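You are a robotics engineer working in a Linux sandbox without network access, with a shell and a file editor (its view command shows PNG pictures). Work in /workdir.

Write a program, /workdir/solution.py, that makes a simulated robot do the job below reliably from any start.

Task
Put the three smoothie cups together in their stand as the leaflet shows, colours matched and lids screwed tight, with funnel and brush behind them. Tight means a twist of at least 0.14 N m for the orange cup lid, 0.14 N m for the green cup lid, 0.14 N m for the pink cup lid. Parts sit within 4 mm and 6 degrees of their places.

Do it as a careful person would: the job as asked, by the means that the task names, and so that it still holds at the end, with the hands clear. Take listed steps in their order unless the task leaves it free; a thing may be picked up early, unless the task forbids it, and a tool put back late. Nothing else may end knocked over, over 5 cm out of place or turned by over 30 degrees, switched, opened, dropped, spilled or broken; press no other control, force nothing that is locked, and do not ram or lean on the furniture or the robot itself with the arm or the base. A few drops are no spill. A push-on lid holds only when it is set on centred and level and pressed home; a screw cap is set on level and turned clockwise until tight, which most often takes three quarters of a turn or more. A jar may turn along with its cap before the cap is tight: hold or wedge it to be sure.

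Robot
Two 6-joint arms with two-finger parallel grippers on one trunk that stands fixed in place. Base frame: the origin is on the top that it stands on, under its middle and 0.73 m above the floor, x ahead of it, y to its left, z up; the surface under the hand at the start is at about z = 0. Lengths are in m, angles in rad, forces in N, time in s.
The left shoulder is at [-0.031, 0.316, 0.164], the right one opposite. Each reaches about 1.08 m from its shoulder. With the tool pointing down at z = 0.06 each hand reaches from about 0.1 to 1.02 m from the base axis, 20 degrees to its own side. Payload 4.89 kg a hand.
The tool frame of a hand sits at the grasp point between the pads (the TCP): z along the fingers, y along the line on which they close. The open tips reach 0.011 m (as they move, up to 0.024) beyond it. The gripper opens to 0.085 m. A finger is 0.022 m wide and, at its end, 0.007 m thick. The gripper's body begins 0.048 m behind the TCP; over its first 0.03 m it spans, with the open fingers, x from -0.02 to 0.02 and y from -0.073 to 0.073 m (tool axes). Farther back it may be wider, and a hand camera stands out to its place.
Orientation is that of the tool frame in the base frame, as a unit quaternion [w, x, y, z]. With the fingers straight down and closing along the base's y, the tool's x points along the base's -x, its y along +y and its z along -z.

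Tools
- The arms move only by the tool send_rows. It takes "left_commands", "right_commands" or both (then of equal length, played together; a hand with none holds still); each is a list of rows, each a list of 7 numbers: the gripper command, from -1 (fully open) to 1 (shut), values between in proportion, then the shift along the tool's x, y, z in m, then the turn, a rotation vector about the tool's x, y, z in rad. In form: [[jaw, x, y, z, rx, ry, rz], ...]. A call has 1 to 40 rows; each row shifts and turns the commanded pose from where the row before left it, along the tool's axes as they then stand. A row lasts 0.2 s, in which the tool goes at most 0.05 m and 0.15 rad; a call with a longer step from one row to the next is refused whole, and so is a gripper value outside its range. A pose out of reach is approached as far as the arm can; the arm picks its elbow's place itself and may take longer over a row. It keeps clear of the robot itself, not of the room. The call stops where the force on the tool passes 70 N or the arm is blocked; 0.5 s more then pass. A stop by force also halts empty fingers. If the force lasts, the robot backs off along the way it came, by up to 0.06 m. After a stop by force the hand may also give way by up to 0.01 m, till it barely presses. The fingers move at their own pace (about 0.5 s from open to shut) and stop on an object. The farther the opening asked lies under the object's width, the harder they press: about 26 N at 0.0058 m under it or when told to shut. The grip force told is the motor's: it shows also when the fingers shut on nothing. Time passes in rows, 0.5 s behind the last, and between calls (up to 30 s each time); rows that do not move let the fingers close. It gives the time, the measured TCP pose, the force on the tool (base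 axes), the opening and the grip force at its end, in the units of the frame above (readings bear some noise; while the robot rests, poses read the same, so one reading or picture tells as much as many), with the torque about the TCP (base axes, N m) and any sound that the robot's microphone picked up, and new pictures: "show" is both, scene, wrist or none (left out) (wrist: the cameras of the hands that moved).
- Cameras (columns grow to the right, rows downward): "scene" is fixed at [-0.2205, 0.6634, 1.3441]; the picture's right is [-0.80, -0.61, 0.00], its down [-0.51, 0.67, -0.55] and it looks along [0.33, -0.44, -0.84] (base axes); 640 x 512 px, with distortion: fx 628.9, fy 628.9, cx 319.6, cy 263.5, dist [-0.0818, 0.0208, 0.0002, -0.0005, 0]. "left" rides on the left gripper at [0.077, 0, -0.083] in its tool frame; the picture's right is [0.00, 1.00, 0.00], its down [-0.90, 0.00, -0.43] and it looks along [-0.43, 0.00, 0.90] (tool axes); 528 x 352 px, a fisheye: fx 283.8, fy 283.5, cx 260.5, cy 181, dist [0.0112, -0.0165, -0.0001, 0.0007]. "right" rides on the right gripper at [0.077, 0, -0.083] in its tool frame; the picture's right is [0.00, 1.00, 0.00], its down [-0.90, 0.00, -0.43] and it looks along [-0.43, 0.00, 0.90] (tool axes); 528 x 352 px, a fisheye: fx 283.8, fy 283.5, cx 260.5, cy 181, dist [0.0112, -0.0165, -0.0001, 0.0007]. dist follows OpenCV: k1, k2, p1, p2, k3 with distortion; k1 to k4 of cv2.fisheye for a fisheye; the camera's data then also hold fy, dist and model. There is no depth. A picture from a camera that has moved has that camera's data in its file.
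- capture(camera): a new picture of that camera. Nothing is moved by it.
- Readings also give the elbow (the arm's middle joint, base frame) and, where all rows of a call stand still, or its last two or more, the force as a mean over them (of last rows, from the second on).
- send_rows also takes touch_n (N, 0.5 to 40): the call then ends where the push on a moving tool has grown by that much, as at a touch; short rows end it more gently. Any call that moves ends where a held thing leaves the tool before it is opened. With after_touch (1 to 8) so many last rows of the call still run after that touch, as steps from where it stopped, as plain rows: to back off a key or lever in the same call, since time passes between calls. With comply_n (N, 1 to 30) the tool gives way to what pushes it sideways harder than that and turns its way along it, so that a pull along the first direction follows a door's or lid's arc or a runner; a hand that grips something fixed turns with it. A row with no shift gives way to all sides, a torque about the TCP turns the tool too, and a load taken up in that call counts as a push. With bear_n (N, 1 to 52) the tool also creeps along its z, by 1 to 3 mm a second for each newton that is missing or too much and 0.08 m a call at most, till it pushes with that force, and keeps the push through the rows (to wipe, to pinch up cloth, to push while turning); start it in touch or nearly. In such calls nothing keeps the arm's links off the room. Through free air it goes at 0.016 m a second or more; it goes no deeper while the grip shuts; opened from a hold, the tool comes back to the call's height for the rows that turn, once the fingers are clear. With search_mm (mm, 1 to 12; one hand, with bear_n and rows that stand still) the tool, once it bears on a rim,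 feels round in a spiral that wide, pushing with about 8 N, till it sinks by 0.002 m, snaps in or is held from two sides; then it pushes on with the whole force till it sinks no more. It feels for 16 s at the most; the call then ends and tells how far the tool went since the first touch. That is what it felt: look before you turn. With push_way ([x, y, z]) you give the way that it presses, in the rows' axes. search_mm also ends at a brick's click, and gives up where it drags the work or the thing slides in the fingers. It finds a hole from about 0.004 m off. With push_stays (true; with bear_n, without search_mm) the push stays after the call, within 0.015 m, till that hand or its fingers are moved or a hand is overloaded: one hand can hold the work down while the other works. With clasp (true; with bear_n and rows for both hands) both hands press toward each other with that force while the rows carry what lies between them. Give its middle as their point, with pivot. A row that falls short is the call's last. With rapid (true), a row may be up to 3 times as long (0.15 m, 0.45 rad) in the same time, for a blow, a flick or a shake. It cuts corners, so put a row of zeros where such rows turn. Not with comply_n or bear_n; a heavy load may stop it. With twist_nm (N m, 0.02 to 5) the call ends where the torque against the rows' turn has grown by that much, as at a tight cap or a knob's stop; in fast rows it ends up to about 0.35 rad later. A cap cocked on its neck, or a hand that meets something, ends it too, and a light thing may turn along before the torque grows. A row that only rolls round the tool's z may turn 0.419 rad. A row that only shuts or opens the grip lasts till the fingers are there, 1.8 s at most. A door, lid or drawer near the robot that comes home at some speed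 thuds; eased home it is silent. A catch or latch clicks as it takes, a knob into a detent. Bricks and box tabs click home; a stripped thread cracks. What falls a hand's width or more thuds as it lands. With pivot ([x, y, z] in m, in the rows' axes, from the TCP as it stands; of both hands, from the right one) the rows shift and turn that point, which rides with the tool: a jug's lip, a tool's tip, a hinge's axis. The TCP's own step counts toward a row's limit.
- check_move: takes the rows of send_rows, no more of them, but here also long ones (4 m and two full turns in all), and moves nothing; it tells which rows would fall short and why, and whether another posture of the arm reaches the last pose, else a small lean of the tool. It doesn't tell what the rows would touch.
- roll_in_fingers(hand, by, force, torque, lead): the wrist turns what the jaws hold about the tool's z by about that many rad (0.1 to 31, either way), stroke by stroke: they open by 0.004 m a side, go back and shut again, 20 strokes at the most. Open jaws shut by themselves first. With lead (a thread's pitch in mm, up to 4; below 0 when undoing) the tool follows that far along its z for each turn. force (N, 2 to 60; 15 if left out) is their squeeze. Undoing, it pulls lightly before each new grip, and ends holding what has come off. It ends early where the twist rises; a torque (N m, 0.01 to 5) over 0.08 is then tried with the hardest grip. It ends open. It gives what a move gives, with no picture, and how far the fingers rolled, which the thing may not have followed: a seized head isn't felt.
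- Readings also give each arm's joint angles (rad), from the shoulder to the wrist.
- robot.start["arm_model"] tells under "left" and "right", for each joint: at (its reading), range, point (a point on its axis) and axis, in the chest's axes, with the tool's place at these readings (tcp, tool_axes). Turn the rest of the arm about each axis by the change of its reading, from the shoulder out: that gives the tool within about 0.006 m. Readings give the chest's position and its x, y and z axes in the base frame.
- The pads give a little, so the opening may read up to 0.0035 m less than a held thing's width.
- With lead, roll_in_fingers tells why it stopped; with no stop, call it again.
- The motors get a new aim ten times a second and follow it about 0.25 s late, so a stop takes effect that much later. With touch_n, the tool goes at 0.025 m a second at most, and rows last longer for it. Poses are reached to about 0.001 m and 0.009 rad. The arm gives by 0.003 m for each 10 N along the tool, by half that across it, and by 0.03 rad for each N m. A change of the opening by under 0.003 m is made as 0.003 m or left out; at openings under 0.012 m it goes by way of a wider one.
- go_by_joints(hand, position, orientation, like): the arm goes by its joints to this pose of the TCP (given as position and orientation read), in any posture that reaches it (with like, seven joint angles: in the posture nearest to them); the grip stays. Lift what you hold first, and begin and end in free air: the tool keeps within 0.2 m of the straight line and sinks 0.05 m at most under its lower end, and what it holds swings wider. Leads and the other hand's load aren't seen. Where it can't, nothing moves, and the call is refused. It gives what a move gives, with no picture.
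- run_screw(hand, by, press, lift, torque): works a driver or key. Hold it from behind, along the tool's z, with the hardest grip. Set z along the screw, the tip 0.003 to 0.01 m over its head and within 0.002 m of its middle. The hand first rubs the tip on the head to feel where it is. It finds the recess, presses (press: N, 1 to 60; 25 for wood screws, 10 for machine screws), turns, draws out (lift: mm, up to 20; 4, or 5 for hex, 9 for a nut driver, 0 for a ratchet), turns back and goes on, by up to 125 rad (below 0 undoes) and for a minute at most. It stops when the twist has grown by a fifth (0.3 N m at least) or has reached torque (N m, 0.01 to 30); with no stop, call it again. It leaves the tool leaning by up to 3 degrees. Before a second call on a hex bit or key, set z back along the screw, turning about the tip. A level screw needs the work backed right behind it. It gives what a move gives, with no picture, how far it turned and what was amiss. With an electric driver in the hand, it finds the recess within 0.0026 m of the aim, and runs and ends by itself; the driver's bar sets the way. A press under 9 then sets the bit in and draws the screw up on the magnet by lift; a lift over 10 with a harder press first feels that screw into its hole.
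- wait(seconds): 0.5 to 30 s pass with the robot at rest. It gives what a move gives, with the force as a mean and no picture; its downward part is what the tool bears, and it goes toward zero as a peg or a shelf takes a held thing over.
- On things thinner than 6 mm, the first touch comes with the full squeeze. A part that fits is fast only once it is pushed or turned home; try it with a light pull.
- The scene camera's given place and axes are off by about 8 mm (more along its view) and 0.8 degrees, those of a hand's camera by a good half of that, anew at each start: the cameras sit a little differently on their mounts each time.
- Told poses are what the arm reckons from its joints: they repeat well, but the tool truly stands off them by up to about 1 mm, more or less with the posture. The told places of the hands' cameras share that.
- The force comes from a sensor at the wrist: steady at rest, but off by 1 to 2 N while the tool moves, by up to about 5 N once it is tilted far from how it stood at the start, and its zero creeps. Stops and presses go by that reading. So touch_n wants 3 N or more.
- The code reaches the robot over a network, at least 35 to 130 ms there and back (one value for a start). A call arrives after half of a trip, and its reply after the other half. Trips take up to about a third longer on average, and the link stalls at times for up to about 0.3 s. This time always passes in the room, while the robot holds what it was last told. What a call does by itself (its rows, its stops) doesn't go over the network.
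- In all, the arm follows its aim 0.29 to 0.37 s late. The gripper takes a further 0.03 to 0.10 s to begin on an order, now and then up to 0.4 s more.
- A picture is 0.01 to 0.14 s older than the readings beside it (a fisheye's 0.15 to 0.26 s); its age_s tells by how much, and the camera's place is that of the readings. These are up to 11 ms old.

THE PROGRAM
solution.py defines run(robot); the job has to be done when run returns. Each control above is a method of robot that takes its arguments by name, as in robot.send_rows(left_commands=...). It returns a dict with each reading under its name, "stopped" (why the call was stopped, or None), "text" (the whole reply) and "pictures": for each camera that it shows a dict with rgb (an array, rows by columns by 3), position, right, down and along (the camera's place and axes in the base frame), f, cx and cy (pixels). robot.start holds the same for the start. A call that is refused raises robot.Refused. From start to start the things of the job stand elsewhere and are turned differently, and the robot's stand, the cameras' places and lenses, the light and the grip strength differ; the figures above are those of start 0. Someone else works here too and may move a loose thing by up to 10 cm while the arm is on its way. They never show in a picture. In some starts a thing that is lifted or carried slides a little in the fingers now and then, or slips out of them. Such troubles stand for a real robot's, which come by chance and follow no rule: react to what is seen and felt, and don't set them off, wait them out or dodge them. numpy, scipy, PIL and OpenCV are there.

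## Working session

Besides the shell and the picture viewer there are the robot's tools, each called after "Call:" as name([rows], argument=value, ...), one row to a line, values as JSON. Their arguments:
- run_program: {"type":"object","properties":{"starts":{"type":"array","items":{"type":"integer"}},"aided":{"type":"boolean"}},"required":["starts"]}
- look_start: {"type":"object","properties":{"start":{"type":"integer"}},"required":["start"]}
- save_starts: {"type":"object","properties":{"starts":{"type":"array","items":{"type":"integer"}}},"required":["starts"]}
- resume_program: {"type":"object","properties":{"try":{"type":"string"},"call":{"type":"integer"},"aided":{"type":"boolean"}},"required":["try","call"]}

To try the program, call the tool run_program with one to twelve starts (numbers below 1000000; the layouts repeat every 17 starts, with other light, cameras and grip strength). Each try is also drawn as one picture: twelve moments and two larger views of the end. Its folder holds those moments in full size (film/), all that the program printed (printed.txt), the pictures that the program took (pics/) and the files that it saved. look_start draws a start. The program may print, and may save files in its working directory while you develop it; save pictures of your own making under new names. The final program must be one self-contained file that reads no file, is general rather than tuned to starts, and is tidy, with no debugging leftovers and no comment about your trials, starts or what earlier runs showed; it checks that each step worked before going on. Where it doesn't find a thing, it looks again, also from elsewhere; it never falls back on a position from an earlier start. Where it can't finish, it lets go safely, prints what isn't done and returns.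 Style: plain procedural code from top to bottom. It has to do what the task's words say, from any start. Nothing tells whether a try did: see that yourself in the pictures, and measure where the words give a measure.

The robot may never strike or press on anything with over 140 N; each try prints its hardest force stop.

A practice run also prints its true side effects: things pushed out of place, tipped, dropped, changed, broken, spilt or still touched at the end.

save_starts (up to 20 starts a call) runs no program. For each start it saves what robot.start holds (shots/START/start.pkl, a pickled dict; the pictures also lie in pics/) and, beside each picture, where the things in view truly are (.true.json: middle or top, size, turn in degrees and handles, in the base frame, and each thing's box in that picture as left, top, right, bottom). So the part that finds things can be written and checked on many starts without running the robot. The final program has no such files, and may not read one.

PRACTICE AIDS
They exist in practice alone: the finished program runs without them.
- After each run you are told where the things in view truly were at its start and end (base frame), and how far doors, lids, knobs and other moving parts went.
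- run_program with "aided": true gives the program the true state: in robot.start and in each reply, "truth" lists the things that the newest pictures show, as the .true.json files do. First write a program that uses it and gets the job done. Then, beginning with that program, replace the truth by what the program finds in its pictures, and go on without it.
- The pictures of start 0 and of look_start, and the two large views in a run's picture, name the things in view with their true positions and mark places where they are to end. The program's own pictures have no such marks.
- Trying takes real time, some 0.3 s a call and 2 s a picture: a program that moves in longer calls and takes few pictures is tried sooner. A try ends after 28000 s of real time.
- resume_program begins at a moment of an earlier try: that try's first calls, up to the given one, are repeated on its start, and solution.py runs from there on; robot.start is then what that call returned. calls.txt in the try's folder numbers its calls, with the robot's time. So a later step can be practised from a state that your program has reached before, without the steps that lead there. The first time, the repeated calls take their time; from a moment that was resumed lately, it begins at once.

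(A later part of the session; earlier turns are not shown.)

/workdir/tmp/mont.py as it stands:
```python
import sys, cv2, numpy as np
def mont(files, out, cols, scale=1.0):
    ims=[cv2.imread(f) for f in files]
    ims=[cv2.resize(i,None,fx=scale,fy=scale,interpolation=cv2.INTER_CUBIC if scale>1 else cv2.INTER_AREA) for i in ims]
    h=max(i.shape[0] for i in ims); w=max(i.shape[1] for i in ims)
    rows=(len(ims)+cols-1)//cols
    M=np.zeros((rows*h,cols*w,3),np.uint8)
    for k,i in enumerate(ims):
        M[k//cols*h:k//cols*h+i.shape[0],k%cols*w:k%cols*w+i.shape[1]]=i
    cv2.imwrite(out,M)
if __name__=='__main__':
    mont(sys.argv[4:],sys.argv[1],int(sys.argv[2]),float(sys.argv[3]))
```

View /workdir/tmp/a.png

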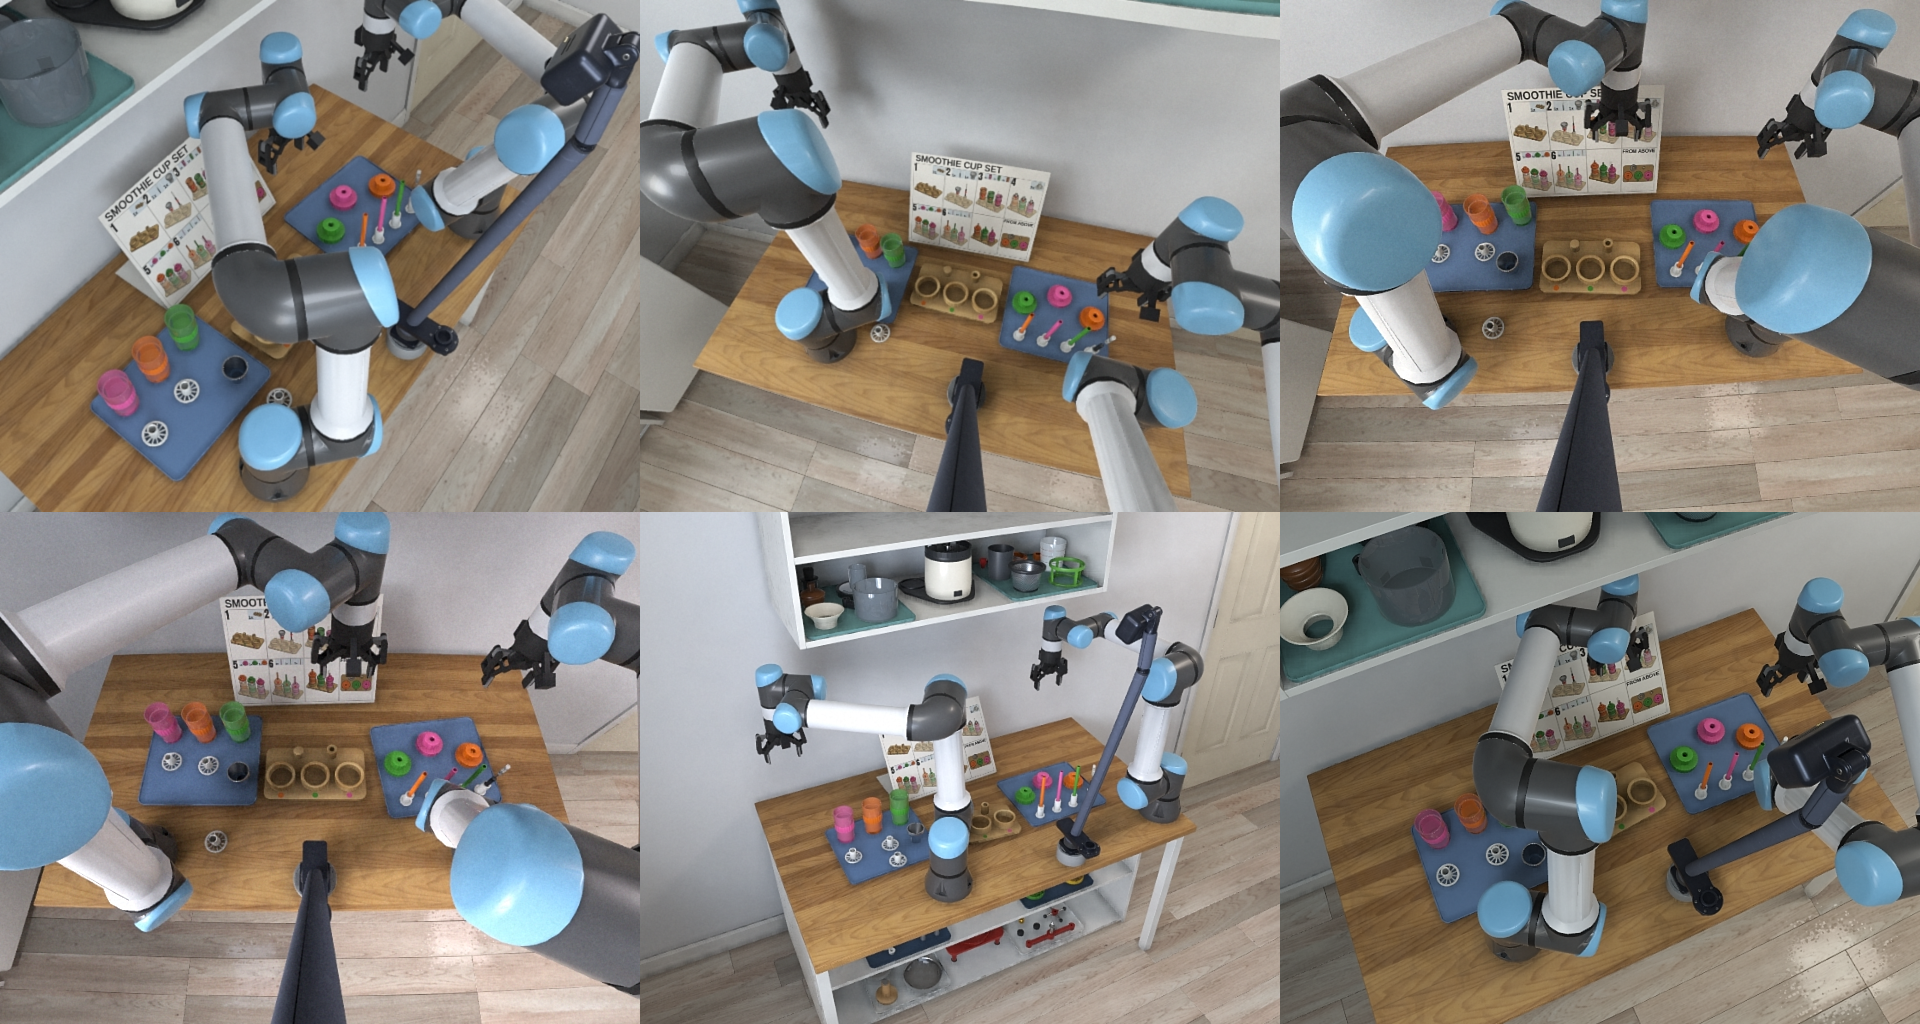

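View /workdir/tmp/b.png

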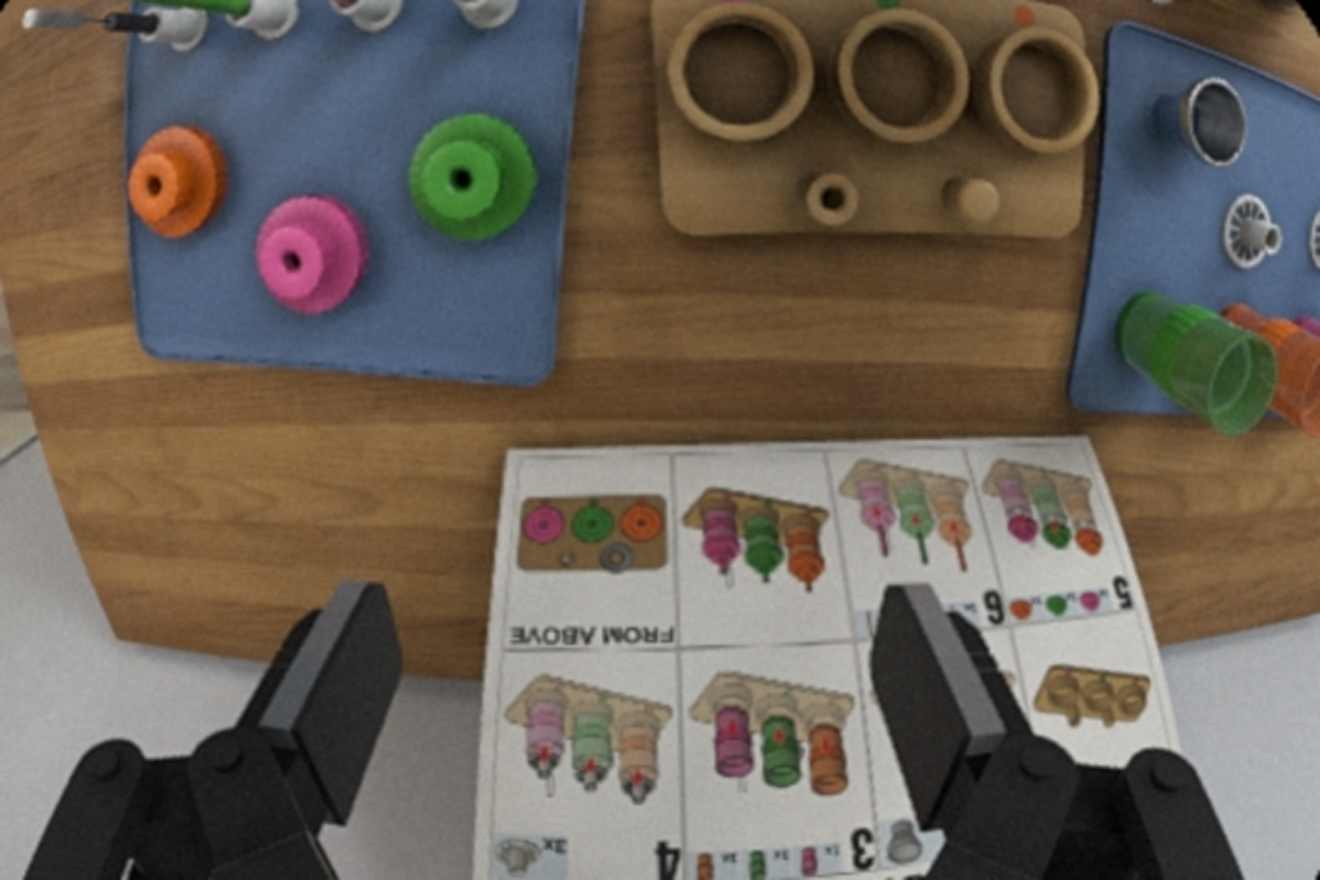

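```bash
cd /workdir; python3 tmp/mont.py tmp/a.png 3 1 shots/{6,7,8,9,10,11}/pics/000_scene.png; python3 tmp/mont.py tmp/b.png 3 1 shots/{12,13,14,15,16}/pics/000_scene.png
python3 - <<'E'
import json,pickle
for s in range(17):
    st=pickle.load(open(f'shots/{s}/start.pkl','rb'))
    print('--',s, st['left_position'],st['left_orientation'],st['right_position'],st['right_orientation'],st['chest position'],st['left_joint angles'],st['right_joint angles'], st['scene']['position'] if 'scene' in st else '', st['arm_model']['left']['point'][0], st['arm_model']['right']['point'][0])
    seen={}
    for c in ['scene','left','right']:
        for t in json.load(open(f'shots/{s}/pics/000_{c}.true.json'))['things']:
            seen[(t['name'],tuple(t['centre']))]=t
    print('  ', '; '.join(f"{k[0].replace('smoothie ','')} {k[1][0]:.3f},{k[1][1]:.3f},{seen[k]['foot_top_z'][0]}"+(f" y{seen[k]['yaw']}" if any(w in k[0] for w in ('stand','tray','leaf')) else '')+(f" TILT{seen[k]['tilt']}" if seen[k]['tilt'] else '') for k in sorted(seen)))
E
```

```text
-- 0 [0.3863, -0.0416, 0.343] [0.0, 0.0, 1.0, 0.0] [0.3971, -0.3961, 0.321] [0.0, -0.001, 1.0, 0.001] [-0.0002, -0.0001, 0.1641] [0.717, 0.134, 0.0, 1.436, 1.571, 1.571, 0.716] [-0.339, -0.442, 0.0, 1.974, 1.532, 1.571, -0.339]  [0.06, 0.42, 0.0] [0.06, -0.42, 0.0]
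   filling funnel 0.256,0.315,0.005; green cup lid 0.330,-0.142,0.005; green cup 0.411,0.316,0.005; green straw 0.211,-0.270,0.005; mixing grid 0.146,0.299,0.0; mixing grid 0.310,0.526,0.005; mixing grid 0.324,0.411,0.005; orange cup lid 0.308,-0.351,0.005; orange cup 0.411,0.416,0.005; orange straw 0.225,-0.131,0.005; pink cup lid 0.369,-0.251,0.005; pink cup 0.410,0.516,0.005; pink straw 0.218,-0.201,0.005; cup leaflet 0.599,0.078,0.0 y-88.0; cup stand 0.284,0.099,0.0 y-87.0; straw brush 0.204,-0.340,0.005
-- 1 [0.5599, 0.5949, 0.3494] [0.001, -0.001, 1.0, 0.0] [0.2464, -0.3002, 0.2548] [0.0, 0.0, 1.0, 0.0] [-0.0001, 0.0002, 0.1641] [-0.593, 0.047, 0.0, 1.517, 1.564, 1.569, -0.592] [-0.077, -0.827, 0.0, 2.283, 1.456, 1.571, -0.077]  [0.06, 0.42, 0.0] [0.06, -0.42, 0.0]
   filling funnel 0.226,0.323,0.005; green cup lid 0.298,-0.120,0.005; green cup 0.355,0.315,0.005; green straw 0.189,-0.257,0.005; mixing grid 0.109,0.284,0.0; mixing grid 0.255,0.525,0.005; mixing grid 0.272,0.406,0.005; orange cup lid 0.291,-0.330,0.005; orange cup 0.371,0.403,0.005; orange straw 0.193,-0.117,0.005; pink cup lid 0.345,-0.227,0.005; pink cup 0.355,0.515,0.005; pink straw 0.191,-0.187,0.005; cup fittings tray 0.285,-0.225,0.0 y-92.0; cup stand 0.289,0.092,0.0 y-91.0; straw brush 0.186,-0.327,0.005
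-- 2 [0.469, -0.0725, 0.2602] [0.0, 0.0, 1.0, 0.0] [0.4139, -0.4569, 0.2566] [0.001, 0.0, 1.0, 0.0] [-0.0001, 0.0, 0.1639] [0.667, 0.333, 0.0, 1.4, 1.733, 1.571, 0.667] [-0.49, -0.38, 0.0, 2.107, 1.726, 1.571, -0.49]  [0.06, 0.42, 0.0] [0.06, -0.42, 0.0]
   filling funnel 0.250,0.215,0.005; green cup lid 0.330,-0.237,0.005; green cup 0.413,0.196,0.005; green straw 0.221,-0.373,0.005; mixing grid 0.089,0.254,0.0; mixing grid 0.305,0.295,0.005; mixing grid 0.305,0.425,0.005; orange cup lid 0.338,-0.458,0.005; orange cup 0.390,0.294,0.005; orange straw 0.225,-0.233,0.005; pink cup lid 0.377,-0.343,0.005; pink cup 0.405,0.415,0.005; pink straw 0.223,-0.303,0.005; cup leaflet 0.584,0.001,0.0 y-90.0; cup stand 0.247,-0.002,0.0 y-93.0; straw brush 0.219,-0.443,0.005
-- 3 [0.3829, -0.0659, 0.2954] [0.0, 0.0, 1.0, 0.0] [0.3764, -0.4162, 0.2803] [0.0, 0.0, 1.0, 0.0] [0.0001, 0.0, 0.1639] [0.754, 0.185, 0.0, 1.497, 1.684, 1.571, 0.754] [-0.426, -0.504, 0.0, 2.11, 1.606, 1.571, -0.426]  [0.06, 0.42, 0.0] [0.06, -0.42, 0.0]
   filling funnel 0.263,0.198,0.005; green cup lid 0.308,-0.227,0.005; green cup 0.405,0.215,0.005; green straw 0.222,-0.380,0.005; mixing grid 0.094,0.250,0.0; mixing grid 0.305,0.295,0.005; mixing grid 0.317,0.401,0.005; orange cup lid 0.335,-0.435,0.005; orange cup 0.405,0.315,0.005; orange straw 0.204,-0.241,0.005; pink cup lid 0.371,-0.324,0.005; pink cup 0.405,0.415,0.005; pink straw 0.213,-0.310,0.005; cup fittings tray 0.312,-0.332,0.0 y-82.0; cup stand 0.280,0.000,0.0 y-90.0; straw brush 0.231,-0.449,0.005
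-- 4 [0.4445, 0.7918, 0.3615] [0.0, 0.0, 1.0, 0.0] [0.5229, -0.2024, 0.333] [0.0, -0.003, 1.0, -0.002] [-0.0002, 0.0002, 0.164] [-1.021, 0.061, 0.0, 1.471, 1.532, 1.571, -1.021] [0.176, 0.005, 0.0, 1.602, 1.606, 1.576, 0.173]  [0.06, 0.42, 0.0] [0.06, -0.42, 0.0]
   filling funnel 0.288,0.435,0.005; green cup lid 0.323,-0.012,0.005; green cup 0.405,0.444,0.005; green straw 0.218,-0.152,0.005; mixing grid 0.222,0.526,0.005; mixing grid 0.300,0.652,0.005; mixing grid 0.303,0.522,0.005; orange cup lid 0.323,-0.222,0.005; orange cup 0.402,0.544,0.005; orange straw 0.218,-0.012,0.005; pink cup lid 0.373,-0.117,0.005; pink cup 0.400,0.644,0.005; pink straw 0.218,-0.082,0.005; cup fittings tray 0.313,-0.117,0.0 y-90.0; cup stand 0.259,0.213,0.0 y-97.0; straw brush 0.218,-0.222,0.005
-- 5 [0.4739, -0.0305, 0.2801] [0.0, -0.001, 1.0, 0.0] [0.2273, -0.315, 0.3569] [0.0, -0.001, 1.0, 0.0] [-0.0, -0.0, 0.1641] [0.607, 0.258, 0.0, 1.447, 1.705, 1.571, 0.607] [-0.185, -0.841, 0.0, 2.016, 1.175, 1.571, -0.185]  [0.06, 0.42, 0.0] [0.06, -0.42, 0.0]
   filling funnel 0.200,0.315,0.005; green cup lid 0.297,-0.146,0.005; green cup 0.336,0.332,0.005; green straw 0.187,-0.282,0.005; mixing grid 0.098,0.258,0.0; mixing grid 0.255,0.395,0.005; mixing grid 0.255,0.525,0.005; orange cup lid 0.285,-0.341,0.005; orange cup 0.355,0.415,0.005; orange straw 0.192,-0.142,0.005; pink cup lid 0.343,-0.253,0.005; pink cup 0.355,0.515,0.005; pink straw 0.189,-0.212,0.005; cup leaflet 0.545,0.025,0.0 y-91.0; cup stand 0.257,0.092,0.0 y-84.0; straw brush 0.184,-0.352,0.005
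-- 6 [0.4826, 0.7513, 0.3975] [0.0, -0.001, 1.0, 0.0] [0.5675, -0.2988, 0.2767] [0.001, 0.0, 1.0, -0.001] [0.0, -0.0, 0.164] [-0.916, 0.073, 0.0, 1.365, 1.44, 1.571, -0.916] [-0.024, 0.044, 0.0, 1.707, 1.752, 1.573, -0.024]  [0.06, 0.42, 0.0] [0.06, -0.42, 0.0]
   feed hopper 0.465,0.608,0.745; filling funnel 0.254,0.420,0.005; green cup lid 0.314,-0.046,0.005; green cup 0.409,0.415,0.005; green straw 0.212,-0.188,0.005; mixing grid 0.249,0.565,0.005; mixing grid 0.312,0.498,0.005; mixing grid 0.315,0.628,0.005; orange cup lid 0.319,-0.256,0.005; orange cup 0.412,0.515,0.005; orange straw 0.209,-0.048,0.005; pink cup lid 0.367,-0.150,0.005; pink cup 0.415,0.615,0.005; pink straw 0.211,-0.118,0.005; cup stand 0.336,0.195,0.0 y-92.0; straw brush 0.214,-0.258,0.005
-- 7 [0.4031, 0.6513, 0.3841] [0.0, 0.0, 1.0, 0.0] [0.5632, -0.2851, 0.31] [0.0, 0.002, 1.0, 0.0] [-0.0, -0.0, 0.164] [-0.923, -0.232, 0.0, 1.679, 1.447, 1.571, -0.923] [0.002, 0.031, 0.0, 1.632, 1.663, 1.571, 0.005]  [0.06, 0.42, 0.0] [0.06, -0.42, 0.0]
   feed hopper 0.465,0.608,0.745; filling funnel 0.250,0.415,0.005; green cup lid 0.346,-0.054,0.005; green cup 0.405,0.415,0.005; green straw 0.218,-0.174,0.005; mixing grid 0.148,0.505,0.0; mixing grid 0.305,0.495,0.005; mixing grid 0.305,0.625,0.005; orange cup lid 0.310,-0.261,0.005; orange cup 0.405,0.515,0.005; orange straw 0.242,-0.036,0.005; pink cup lid 0.377,-0.166,0.005; pink cup 0.405,0.615,0.005; pink straw 0.230,-0.105,0.005; cup stand 0.294,0.186,0.0 y-97.0; straw brush 0.207,-0.243,0.005
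-- 8 [0.4728, -0.0411, 0.2866] [-0.001, 0.0, 1.0, 0.0] [0.2849, -0.3796, 0.288] [0.0, 0.0, 1.0, 0.0] [-0.0001, 0.0001, 0.1639] [0.623, 0.274, 0.0, 1.41, 1.682, 1.571, 0.623] [-0.45, -0.789, 0.0, 2.189, 1.4, 1.571, -0.452]  [0.06, 0.42, 0.0] [0.06, -0.42, 0.0]
   filling funnel 0.250,0.318,0.005; green cup lid 0.332,-0.144,0.005; green cup 0.405,0.320,0.005; green straw 0.218,-0.278,0.005; mixing grid 0.161,0.302,0.0; mixing grid 0.303,0.529,0.005; mixing grid 0.319,0.420,0.005; orange cup lid 0.318,-0.354,0.005; orange cup 0.404,0.420,0.005; orange straw 0.227,-0.138,0.005; pink cup lid 0.375,-0.252,0.005; pink cup 0.403,0.520,0.005; pink straw 0.222,-0.208,0.005; cup leaflet 0.607,0.104,0.0 y-87.0; cup stand 0.316,0.088,0.0 y-101.0; straw brush 0.214,-0.347,0.005
-- 9 [0.5464, 0.6365, 0.3237] [0.0, 0.0, 1.0, 0.0] [0.3477, -0.323, 0.3429] [0.0, -0.001, 1.0, 0.0] [0.0002, -0.0001, 0.1638] [-0.672, 0.056, 0.0, 1.573, 1.628, 1.571, -0.672] [-0.133, -0.534, 0.0, 1.963, 1.431, 1.571, -0.134]  [0.06, 0.42, 0.0] [0.06, -0.42, 0.0]
   filling funnel 0.223,0.353,0.005; green cup lid 0.284,-0.078,0.005; green cup 0.355,0.365,0.005; green straw 0.182,-0.236,0.005; mixing grid 0.100,0.541,0.0; mixing grid 0.255,0.445,0.005; mixing grid 0.262,0.548,0.005; orange cup lid 0.291,-0.299,0.005; orange cup 0.355,0.465,0.005; orange straw 0.172,-0.097,0.005; pink cup lid 0.334,-0.191,0.005; pink cup 0.355,0.565,0.005; pink straw 0.177,-0.166,0.005; cup fittings tray 0.274,-0.195,0.0 y-86.0; cup stand 0.263,0.134,0.0 y-87.0; straw brush 0.186,-0.306,0.005
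-- 10 [0.4612, 0.4375, 0.3337] [0.0, 0.001, 1.0, 0.001] [0.6533, -0.2821, 0.2718] [0.0, 0.0, 1.0, 0.0] [-0.0002, -0.0001, 0.1638] [-0.384, -0.271, 0.0, 1.836, 1.567, 1.573, -0.384] [0.007, 0.255, 0.0, 1.473, 1.728, 1.571, 0.007]  [0.06, 0.42, 0.0] [0.06, -0.42, 0.0]
   filling funnel 0.254,0.318,0.005; green cup lid 0.324,-0.134,0.005; green cup 0.409,0.315,0.005; green straw 0.207,-0.264,0.005; mixing grid 0.092,0.315,0.0; mixing grid 0.310,0.397,0.005; mixing grid 0.313,0.527,0.005; orange cup lid 0.305,-0.343,0.005; orange cup 0.411,0.415,0.005; orange straw 0.220,-0.124,0.005; pink cup lid 0.364,-0.243,0.005; pink cup 0.413,0.515,0.005; pink straw 0.213,-0.194,0.005; cup parts tray 0.336,0.417,0.0 y-91.0; cup stand 0.335,0.066,0.0 y3.0; straw brush 0.200,-0.333,0.005
-- 11 [0.4524, 0.7838, 0.3018] [0.0, 0.0, 1.0, 0.0] [0.6289, -0.3408, 0.3461] [-0.001, 0.0, 1.0, 0.0] [0.0001, 0.0002, 0.1639] [-1.0, 0.068, 0.0, 1.616, 1.684, 1.571, -1.0] [-0.098, 0.159, 0.0, 1.401, 1.557, 1.571, -0.096]  [0.06, 0.42, 0.0] [0.06, -0.42, 0.0]
   filling funnel 0.289,0.402,0.005; green cup lid 0.326,-0.022,0.005; green cup 0.421,0.416,0.005; green straw 0.211,-0.154,0.005; mixing grid 0.145,0.584,0.0; mixing grid 0.305,0.495,0.005; mixing grid 0.305,0.625,0.005; orange cup lid 0.311,-0.231,0.005; orange cup 0.405,0.515,0.005; orange straw 0.221,-0.015,0.005; pink cup lid 0.385,-0.134,0.005; pink cup 0.392,0.621,0.005; pink straw 0.216,-0.084,0.005; cup parts tray 0.330,0.515,0.0 y-90.0; cup stand 0.302,0.204,0.0 y-91.0; straw brush 0.206,-0.224,0.005
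-- 12 [0.4132, 0.6268, 0.3434] [0.0, 0.0, 1.0, 0.0] [0.5315, -0.3556, 0.3336] [-0.001, -0.001, 1.0, 0.0] [-0.0001, -0.0002, 0.164] [-0.862, -0.25, 0.0, 1.796, 1.546, 1.571, -0.862] [-0.15, -0.082, 0.0, 1.684, 1.6, 1.571, -0.15]  [0.06, 0.42, 0.0] [0.06, -0.42, 0.0]
   filling funnel 0.252,0.427,0.005; green cup lid 0.339,-0.038,0.005; green cup 0.407,0.425,0.005; green straw 0.223,-0.197,0.005; mixing grid 0.244,0.572,0.005; mixing grid 0.310,0.636,0.005; mixing grid 0.325,0.505,0.005; orange cup lid 0.331,-0.263,0.005; orange cup 0.408,0.525,0.005; orange straw 0.218,-0.057,0.005; pink cup lid 0.377,-0.156,0.005; pink cup 0.407,0.637,0.005; pink straw 0.221,-0.127,0.005; cup parts tray 0.333,0.526,0.0 y-91.0; cup stand 0.271,0.178,0.0 y-98.0; straw brush 0.226,-0.267,0.005
-- 13 [0.5668, 0.6007, 0.3616] [-0.001, -0.001, 1.0, 0.001] [0.2278, -0.3149, 0.2866] [0.0, -0.001, 1.0, -0.001] [-0.0, -0.0, 0.164] [-0.593, 0.072, 0.0, 1.459, 1.529, 1.573, -0.592] [-0.183, -0.901, 0.0, 2.211, 1.311, 1.573, -0.183]  [0.06, 0.42, 0.0] [0.06, -0.42, 0.0]
   filling funnel 0.261,0.334,0.005; green cup lid 0.331,-0.146,0.005; green cup 0.416,0.338,0.005; green straw 0.216,-0.278,0.005; mixing grid 0.148,0.266,0.0; mixing grid 0.310,0.545,0.005; mixing grid 0.314,0.416,0.005; orange cup lid 0.316,-0.355,0.005; orange cup 0.413,0.438,0.005; orange straw 0.226,-0.138,0.005; pink cup lid 0.373,-0.254,0.005; pink cup 0.411,0.538,0.005; pink straw 0.221,-0.208,0.005; cup fittings tray 0.313,-0.250,0.0 y-94.0; cup stand 0.338,0.083,0.0 y-80.0; straw brush 0.211,-0.348,0.005
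-- 14 [0.3965, 0.6384, 0.3671] [0.0, 0.0, 1.0, 0.0] [0.4925, -0.2691, 0.3166] [0.001, 0.0, 1.0, 0.0] [-0.0001, -0.0001, 0.1638] [-0.916, -0.267, 0.0, 1.749, 1.482, 1.571, -0.916] [0.038, -0.126, 0.0, 1.766, 1.641, 1.571, 0.038]  [0.06, 0.42, 0.0] [0.06, -0.42, 0.0]
   filling funnel 0.250,0.415,0.005; green cup lid 0.334,-0.036,0.005; green cup 0.405,0.415,0.005; green straw 0.233,-0.179,0.005; mixing grid 0.105,0.602,0.0; mixing grid 0.305,0.495,0.005; mixing grid 0.305,0.625,0.005; orange cup lid 0.340,-0.246,0.005; orange cup 0.407,0.504,0.005; orange straw 0.229,-0.039,0.005; pink cup lid 0.387,-0.139,0.005; pink cup 0.405,0.615,0.005; pink straw 0.231,-0.109,0.005; cup fittings tray 0.327,-0.141,0.0 y-88.0; cup stand 0.250,0.188,0.0 y-88.0; straw brush 0.235,-0.249,0.005
-- 15 [0.3908, 0.6512, 0.3737] [0.001, -0.001, 1.0, 0.0] [0.6359, -0.3268, 0.3329] [0.001, 0.0, 1.0, 0.0] [0.0002, -0.0001, 0.164] [-0.948, -0.26, 0.0, 1.726, 1.466, 1.569, -0.948] [-0.072, 0.178, 0.0, 1.412, 1.592, 1.571, -0.072]  [0.06, 0.42, 0.0] [0.06, -0.42, 0.0]
   filling funnel 0.250,0.415,0.005; green cup lid 0.335,-0.032,0.005; green cup 0.403,0.387,0.005; green straw 0.224,-0.167,0.005; mixing grid 0.151,0.517,0.0; mixing grid 0.305,0.495,0.005; mixing grid 0.322,0.590,0.005; orange cup lid 0.326,-0.241,0.005; orange cup 0.408,0.505,0.005; orange straw 0.230,-0.027,0.005; pink cup lid 0.380,-0.139,0.005; pink cup 0.405,0.615,0.005; pink straw 0.227,-0.097,0.005; cup parts tray 0.330,0.515,0.0 y-90.0; cup stand 0.279,0.189,0.0 y-94.0; straw brush 0.221,-0.237,0.005
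-- 16 [0.3863, -0.0315, 0.3355] [0.0, 0.0, 1.0, -0.001] [0.2699, -0.2792, 0.3046] [-0.001, -0.001, 1.0, 0.0] [-0.0001, 0.0001, 0.1639] [0.702, 0.115, 0.0, 1.478, 1.593, 1.569, 0.702] [0.031, -0.698, 0.0, 2.122, 1.422, 1.571, 0.031]  [0.06, 0.42, 0.0] [0.06, -0.42, 0.0]
   filling funnel 0.232,0.322,0.005; green cup lid 0.295,-0.124,0.005; green cup 0.361,0.338,0.005; green straw 0.179,-0.256,0.005; mixing grid 0.198,0.485,0.005; mixing grid 0.259,0.403,0.005; mixing grid 0.275,0.502,0.005; orange cup lid 0.279,-0.333,0.005; orange cup 0.362,0.438,0.005; orange straw 0.190,-0.116,0.005; pink cup lid 0.336,-0.232,0.005; pink cup 0.364,0.538,0.005; pink straw 0.185,-0.186,0.005; cup fittings tray 0.277,-0.228,0.0 y-94.0; cup stand 0.225,0.110,0.0 y-96.0; straw brush 0.174,-0.325,0.005
```

View /workdir/tmp/a.png

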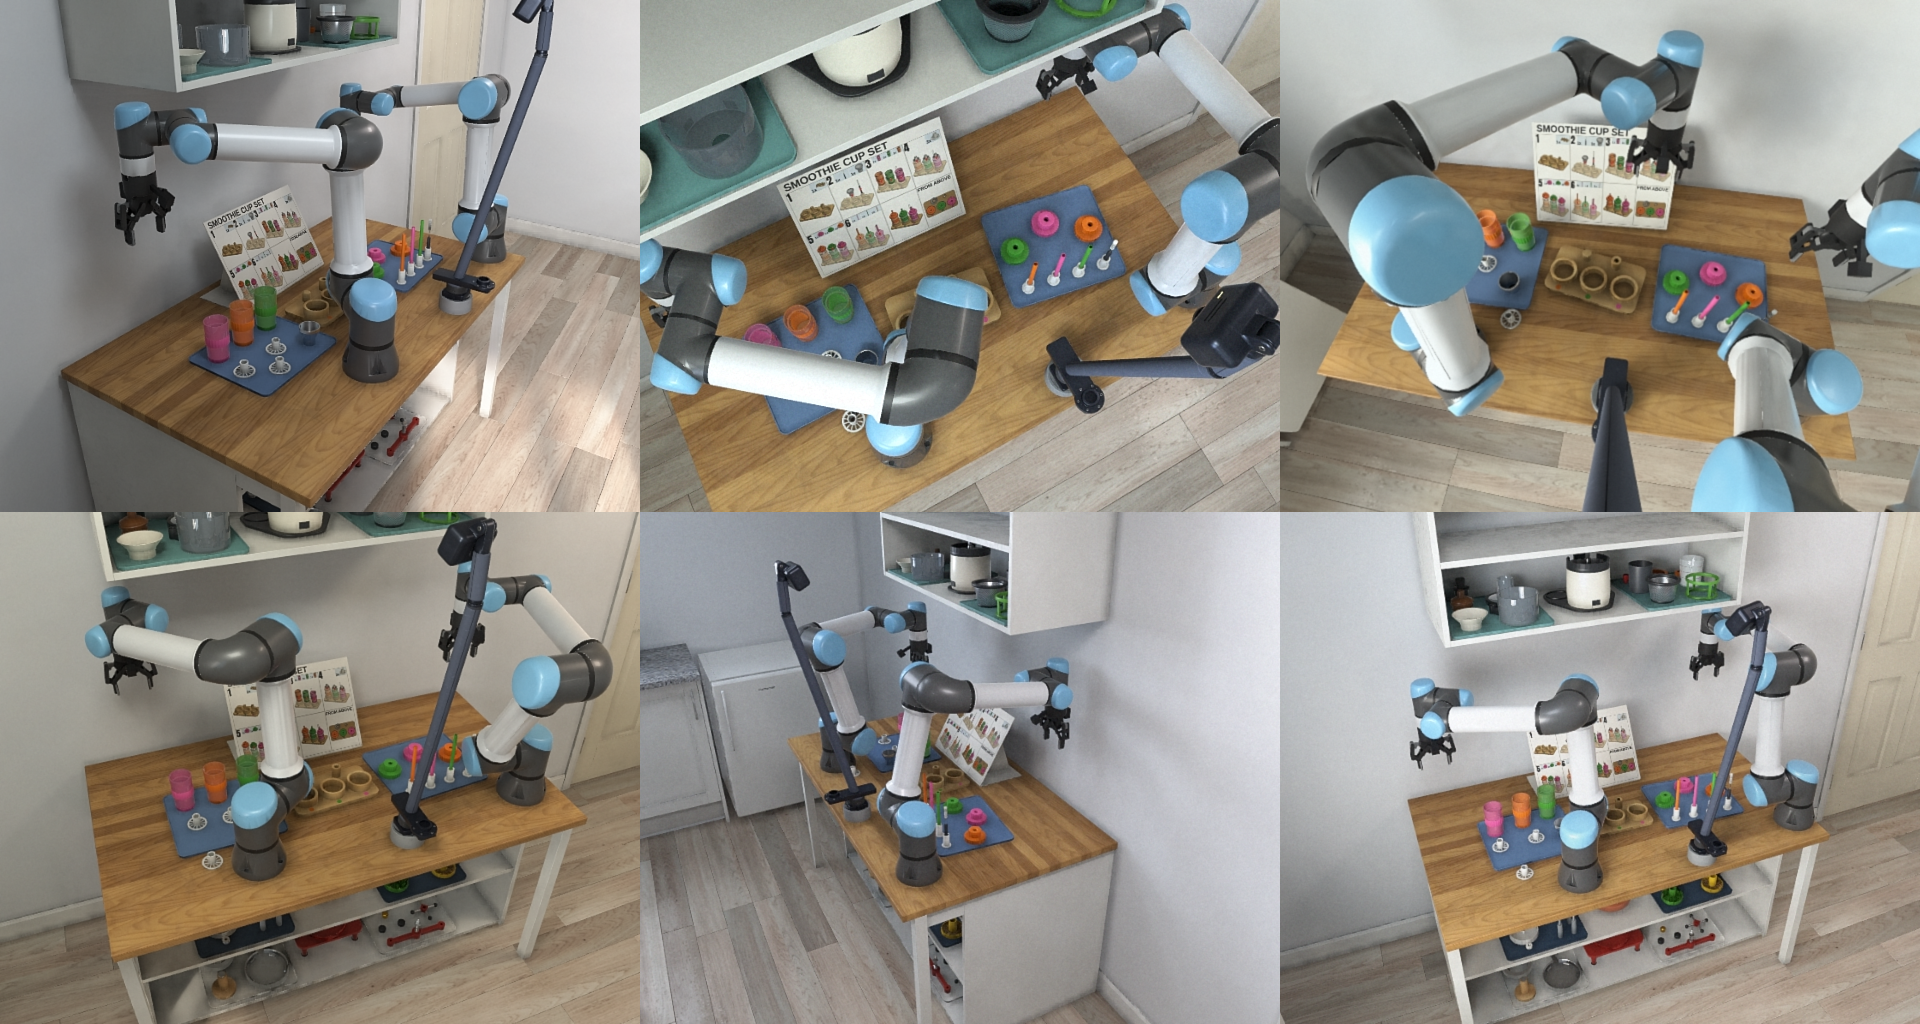

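View /workdir/tmp/b.png

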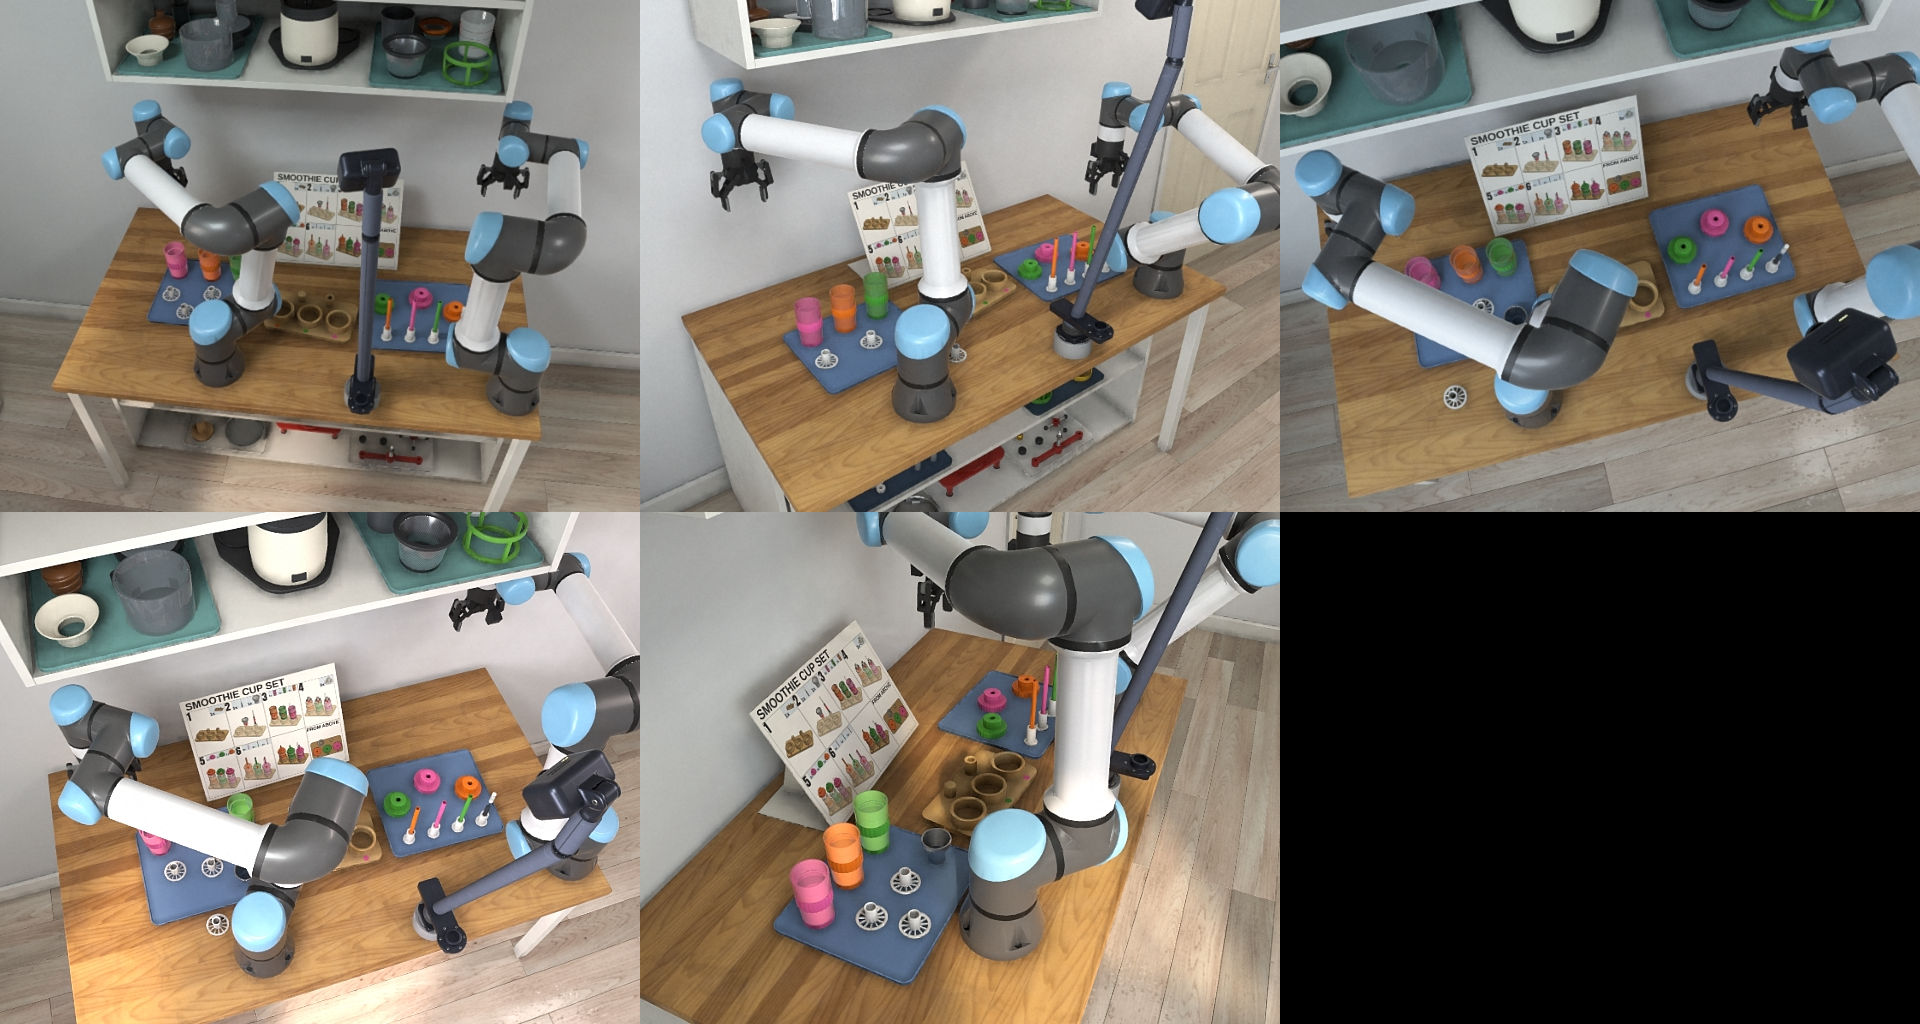

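```bash
cd /workdir; grep -o '"name": "smoothie cup stand[^}]*' shots/10/pics/*.true.json; cat > lib0.py <<'E'
import numpy as np, cv2, pickle, time
from scipy.spatial.transform import Rotation as Rot

def rotm(q): return Rot.from_quat([q[1],q[2],q[3],q[0]]).as_matrix()
def down(yaw=0.0, pitch=0.0, roll=0.0):
    return Rot.from_euler('z',yaw).as_matrix()@Rot.from_euler('y',-pitch).as_matrix()@Rot.from_euler('x',roll).as_matrix()@np.diag([-1.,1,-1])
S={}
def init(robot):
    S['robot']=robot; S['r']=robot.start; S['jaw']={'left':-1,'right':-1}
def pose(h):
    r=S['r']; return np.array(r[h+'_position']), rotm(r[h+'_orientation'])
def rows_to(p0,R0,p1,R1,jaw,step=0.04,turn=0.14):
    rv=Rot.from_matrix(R0.T@R1).as_rotvec()
    n=int(max(1,np.ceil(np.linalg.norm(p1-p0)/step),np.ceil(np.linalg.norm(rv)/turn)))
    rows=[];R=R0
    for i in range(n):
        rows.append([jaw,*(R.T@(p1-p0)/n),*(rv/n)]); R=R@Rot.from_rotvec(rv/n).as_matrix()
    return [[float(v) for v in r] for r in rows]
def send(h,rows,**k):
    for i in range(0,len(rows),40):
        S['r']=S['robot'].send_rows(**{h+'_commands':rows[i:i+40]},**k)
    return S['r']
def move(h,p,R=None,step=0.04,**k):
    p0,R0=pose(h)
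    if R is None: R=R0
    r=send(h,rows_to(p0,R0,np.array(p,float),R,S['jaw'][h],step),**k)
    p1,R1=pose(h)
    print('move',h,np.round(p,4),'err mm',np.round((p1-p)*1000,1),'rot',round(float(np.linalg.norm(Rot.from_matrix(R.T@R1).as_rotvec())),4),'F',r[h+'_force'],'stop',r['stopped'],'t',r['clock'])
    return r
def shot(h):
    S['robot'].wait(seconds=0.5)
    r=S['robot'].capture(camera=h); return r
E
cat > e1.py <<'E'
def run(robot):
    init(robot)
    h='left'
    r=move(h,[0.36,0.10,0.33],down(0,0.0)); print(r['text']); print(list(r.keys()))
    r=shot(h); print(r['text']); print(list(r.keys())); print({k:v for k,v in r['pictures'][h].items() if k!='rgb'})
    for y in (0.22,0.08,-0.05):
        for x,z in ((0.545,0.225),(0.475,0.125)):
            move(h,[x-0.07,y,z+0.06],down(0,0.45))
            move(h,[x-0.02,y,z+0.01],down(0,0.45))
            shot(h)
    move(h,[0.33,0.10,0.2],down())
    shot(h)
    move(h,[0.31,0.10,0.09],down())
    shot(h)
    move(h,[0.2,0.10,0.09],down(0,0.6))
    shot(h)
    move(h,[0.3,0.10,0.25],down())
    move(h,[0.4,0.4,0.25],down())
    shot(h)
    move(h,[0.42,0.416,0.16],down())
    shot(h)
    move(h,[0.325,0.411,0.16],down())
    move(h,[0.325,0.411,0.07],down())
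    shot(h)
    move(h,[0.28,0.315,0.16],down())
    move(h,[0.27,0.315,0.09],down())
    shot(h)
    move(h,[0.3,0.315,0.3],down())
    h='right'
    move(h,[0.36,-0.25,0.25],down()); shot(h)
    move(h,[0.38,-0.25,0.08],down()); shot(h)
    move(h,[0.38,-0.25,0.25],down())
    move(h,[0.3,-0.25,0.2],down(np.pi*0.6,0)); shot(h)
    move(h,[0.3,-0.25,0.13],down(np.pi*0.95,0.5)); shot(h)
    move(h,[0.38,-0.25,0.3],down(np.pi*0.5,0))
    robot.capture(camera='scene')
E
cat lib0.py e1.py > solution.py
```

```text
shots/10/pics/000_left.true.json:"name": "smoothie cup stand", "centre": [0.335, 0.066, 0.026], "size": [0.27, 0.152, 0.051], "yaw": 3.0, "tilt": 0, "foot_top_z": [0.0, 0.051], "box": [-22, -52, 121, 139]
shots/10/pics/000_right.true.json:"name": "smoothie cup stand", "centre": [0.335, 0.066, 0.026], "size": [0.27, 0.152, 0.051], "yaw": 3.0, "tilt": 0, "foot_top_z": [0.0, 0.051], "box": [404, -114, 561, 55]
shots/10/pics/000_scene.true.json:"name": "smoothie cup stand", "centre": [0.335, 0.066, 0.026], "size": [0.27, 0.152, 0.051], "yaw": 3.0, "tilt": 0, "foot_top_z": [0.0, 0.051], "box": [278, 253, 330, 288]
```

Call:
run_program(starts=[0], aided=true)

```text
start 0: the program ran to its end; ended at 71 s after 67 calls; force stops 0; side effects: none; picture: runs/002_start0/film.png
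truly, at the start (base frame, m): smoothie cup stand middle [0.284, 0.099, 0.026], turned -87.0 degrees; orange smoothie cup middle [0.411, 0.416, 0.063], turned -90.0 degrees; mixing grid middle [0.31, 0.526, 0.021], turned -90.0 degrees; orange smoothie straw middle [0.225, -0.131, 0.091], turned -96.0 degrees; green smoothie cup middle [0.411, 0.316, 0.063], turned -90.0 degrees; mixing grid middle [0.146, 0.299, 0.016], turned 156.0 degrees; green smoothie straw middle [0.211, -0.27, 0.091], turned -96.0 degrees; pink smoothie cup middle [0.41, 0.516, 0.063], turned -90.0 degrees; mixing grid middle [0.324, 0.411, 0.021], turned 60.0 degrees; pink smoothie straw middle [0.218, -0.201, 0.091], turned -96.0 degrees; filling funnel middle [0.256, 0.315, 0.032], turned -90.0 degrees; straw brush middle [0.204, -0.34, 0.082], turned -96.0 degrees; orange cup lid middle [0.308, -0.351, 0.024], turned -96.0 degrees; green cup lid middle [0.33, -0.142, 0.024], turned -96.0 degrees; pink cup lid middle [0.369, -0.251, 0.024], turned -96.0 degrees; smoothie cup leaflet middle [0.599, 0.078, 0.133], turned -88.0 degrees
truly, at the end (base frame, m): smoothie cup stand middle [0.284, 0.099, 0.026], turned -87.0 degrees; orange smoothie cup middle [0.411, 0.416, 0.063], turned -90.0 degrees; mixing grid middle [0.31, 0.526, 0.021], turned -90.0 degrees; orange smoothie straw middle [0.225, -0.131, 0.091], turned -96.0 degrees; green smoothie cup middle [0.411, 0.316, 0.063], turned -90.0 degrees; mixing grid middle [0.146, 0.299, 0.016], turned 156.0 degrees; green smoothie straw middle [0.211, -0.27, 0.091], turned -96.0 degrees; pink smoothie cup middle [0.41, 0.516, 0.063], turned -90.0 degrees; mixing grid middle [0.324, 0.411, 0.021], turned 60.0 degrees; pink smoothie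 straw middle [0.218, -0.201, 0.091], turned -96.0 degrees; filling funnel middle [0.256, 0.315, 0.032], turned -90.0 degrees; straw brush middle [0.204, -0.34, 0.082], turned -96.0 degrees; orange cup lid middle [0.308, -0.351, 0.024], turned -96.0 degrees; green cup lid middle [0.33, -0.142, 0.024], turned -96.0 degrees; pink cup lid middle [0.369, -0.251, 0.024], turned -96.0 degrees; smoothie cup fittings tray middle [0.309, -0.245, 0.025], turned -96.0 degrees
0.4 -0.7 -1.4] rot 0.0036 F [-1.1, 0.8, 0.0] stop None t 12.4
move left [0.525 0.08  0.235] err mm [-0.2  0.   0.9] rot 0.0066 F [-1.6, 0.3, -0.2] stop None t 13.6
move left [0.405 0.08  0.185] err mm [ 0.3  0.5 -0.1] rot 0.0033 F [-1.2, 1.0, -0.6] stop None t 16.2
move left [0.455 0.08  0.135] err mm [ 0.  -0.2 -0.5] rot 0.003 F [-0.9, 0.5, -0.1] stop None t 17.4
move left [ 0.475 -0.05   0.285] err mm [-0.2 -0.2  0.4] rot 0.0022 F [-1.3, 1.9, -1.4] stop None t 20.2
move left [ 0.525 -0.05   0.235] err mm [ 0.8 -0.6  0.1] rot 0.003 F [-1.6, 0.9, -0.6] stop None t 21.4
move left [ 0.405 -0.05   0.185] err mm [-0.2  1.  -0.2] rot 0.0033 F [-0.7, 1.9, -0.2] stop None t 24.0
move left [ 0.455 -0.05   0.135] err mm [ 0.  -0.2 -0.1] rot 0.0057 F [-1.5, 0.5, -0.2] stop None t 25.2
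move left [0.33 0.1  0.2 ] err mm [ 0.6  0.  -0.3] rot 0.0085 F [0.3, 0.5, -0.3] stop None t 28.2
move left [0.31 0.1  0.09] err mm [-1.1  1.   0.5] rot 0.0075 F [0.4, -0.3, 0.0] stop None t 30.7
move left [0.2  0.1  0.09] err mm [ 0.7 -0.4  0.1] rot 0.007 F [-2.1, 1.4, -1.3] stop None t 33.6
move left [0.3  0.1  0.25] err mm [-0.1 -0.5 -0.5] rot 0.0049 F [0.0, -0.1, -0.6] stop None t 36.5
move left [0.4  0.4  0.25] err mm [ 0.5 -0.3 -0.1] rot 0.0028 F [0.1, -0.5, -1.1] stop None t 38.9
move left [0.42  0.416 0.16 ] err mm [ 0.5 -0.6  0. ] rot 0.006 F [-0.7, 0.5, -0.5] stop None t 41.4
move left [0.325 0.411 0.16 ] err mm [-0.2 -0.4 -1.2] rot 0.0092 F [0.0, -0.1, -1.0] stop None t 43.9
move left [0.325 0.411 0.07 ] err mm [-0.2 -0.2  0.6] rot 0.006 F [0.2, 0.5, -0.3] stop None t 45.2
move left [0.28  0.315 0.16 ] err mm [-0.2  1.5 -0.1] rot 0.0057 F [-0.7, 0.1, 0.0] stop None t 47.9
move left [0.27  0.315 0.09 ] err mm [-0.4 -0.9  0.7] rot 0.0092 F [-0.7, 0.2, -0.2] stop None t 49.0
move left [0.3   0.315 0.3  ] err mm [-0.5  0.3 -0.2] rot 0.0045 F [-0.8, -0.2, -0.7] stop None t 52.1
move right [ 0.36 -0.25  0.25] err mm [-0.3 -0.2  0.3] rot 0.0028 F [0.1, -0.4, 0.4] stop None t 53.8
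move right [ 0.38 -0.25  0.08] err mm [ 0.1  0.8 -0.4] rot 0.0028 F [0.2, -0.3, 0.6] stop None t 56.7
move right [ 0.38 -0.25  0.25] err mm [ 0.  -0.5  0.7] rot 0.002 F [-0.1, -0.2, 0.1] stop None t 59.6
move right [ 0.3  -0.25  0.2 ] err mm [-0.2  0.   0.2] rot 0.0065 F [0.1, 0.0, 0.2] stop None t 63.1
move right [ 0.3  -0.25  0.13] err mm [ 0.4  0.1 -1. ] rot 0.0047 F [-0.3, -0.6, -1.2] stop None t 66.8
move right [ 0.38 -0.25  0.3 ] err mm [ 0.6 -0.4  0.5] rot 0.004 F [0.1, -0.3, -0.3] stop None t 70.9
```

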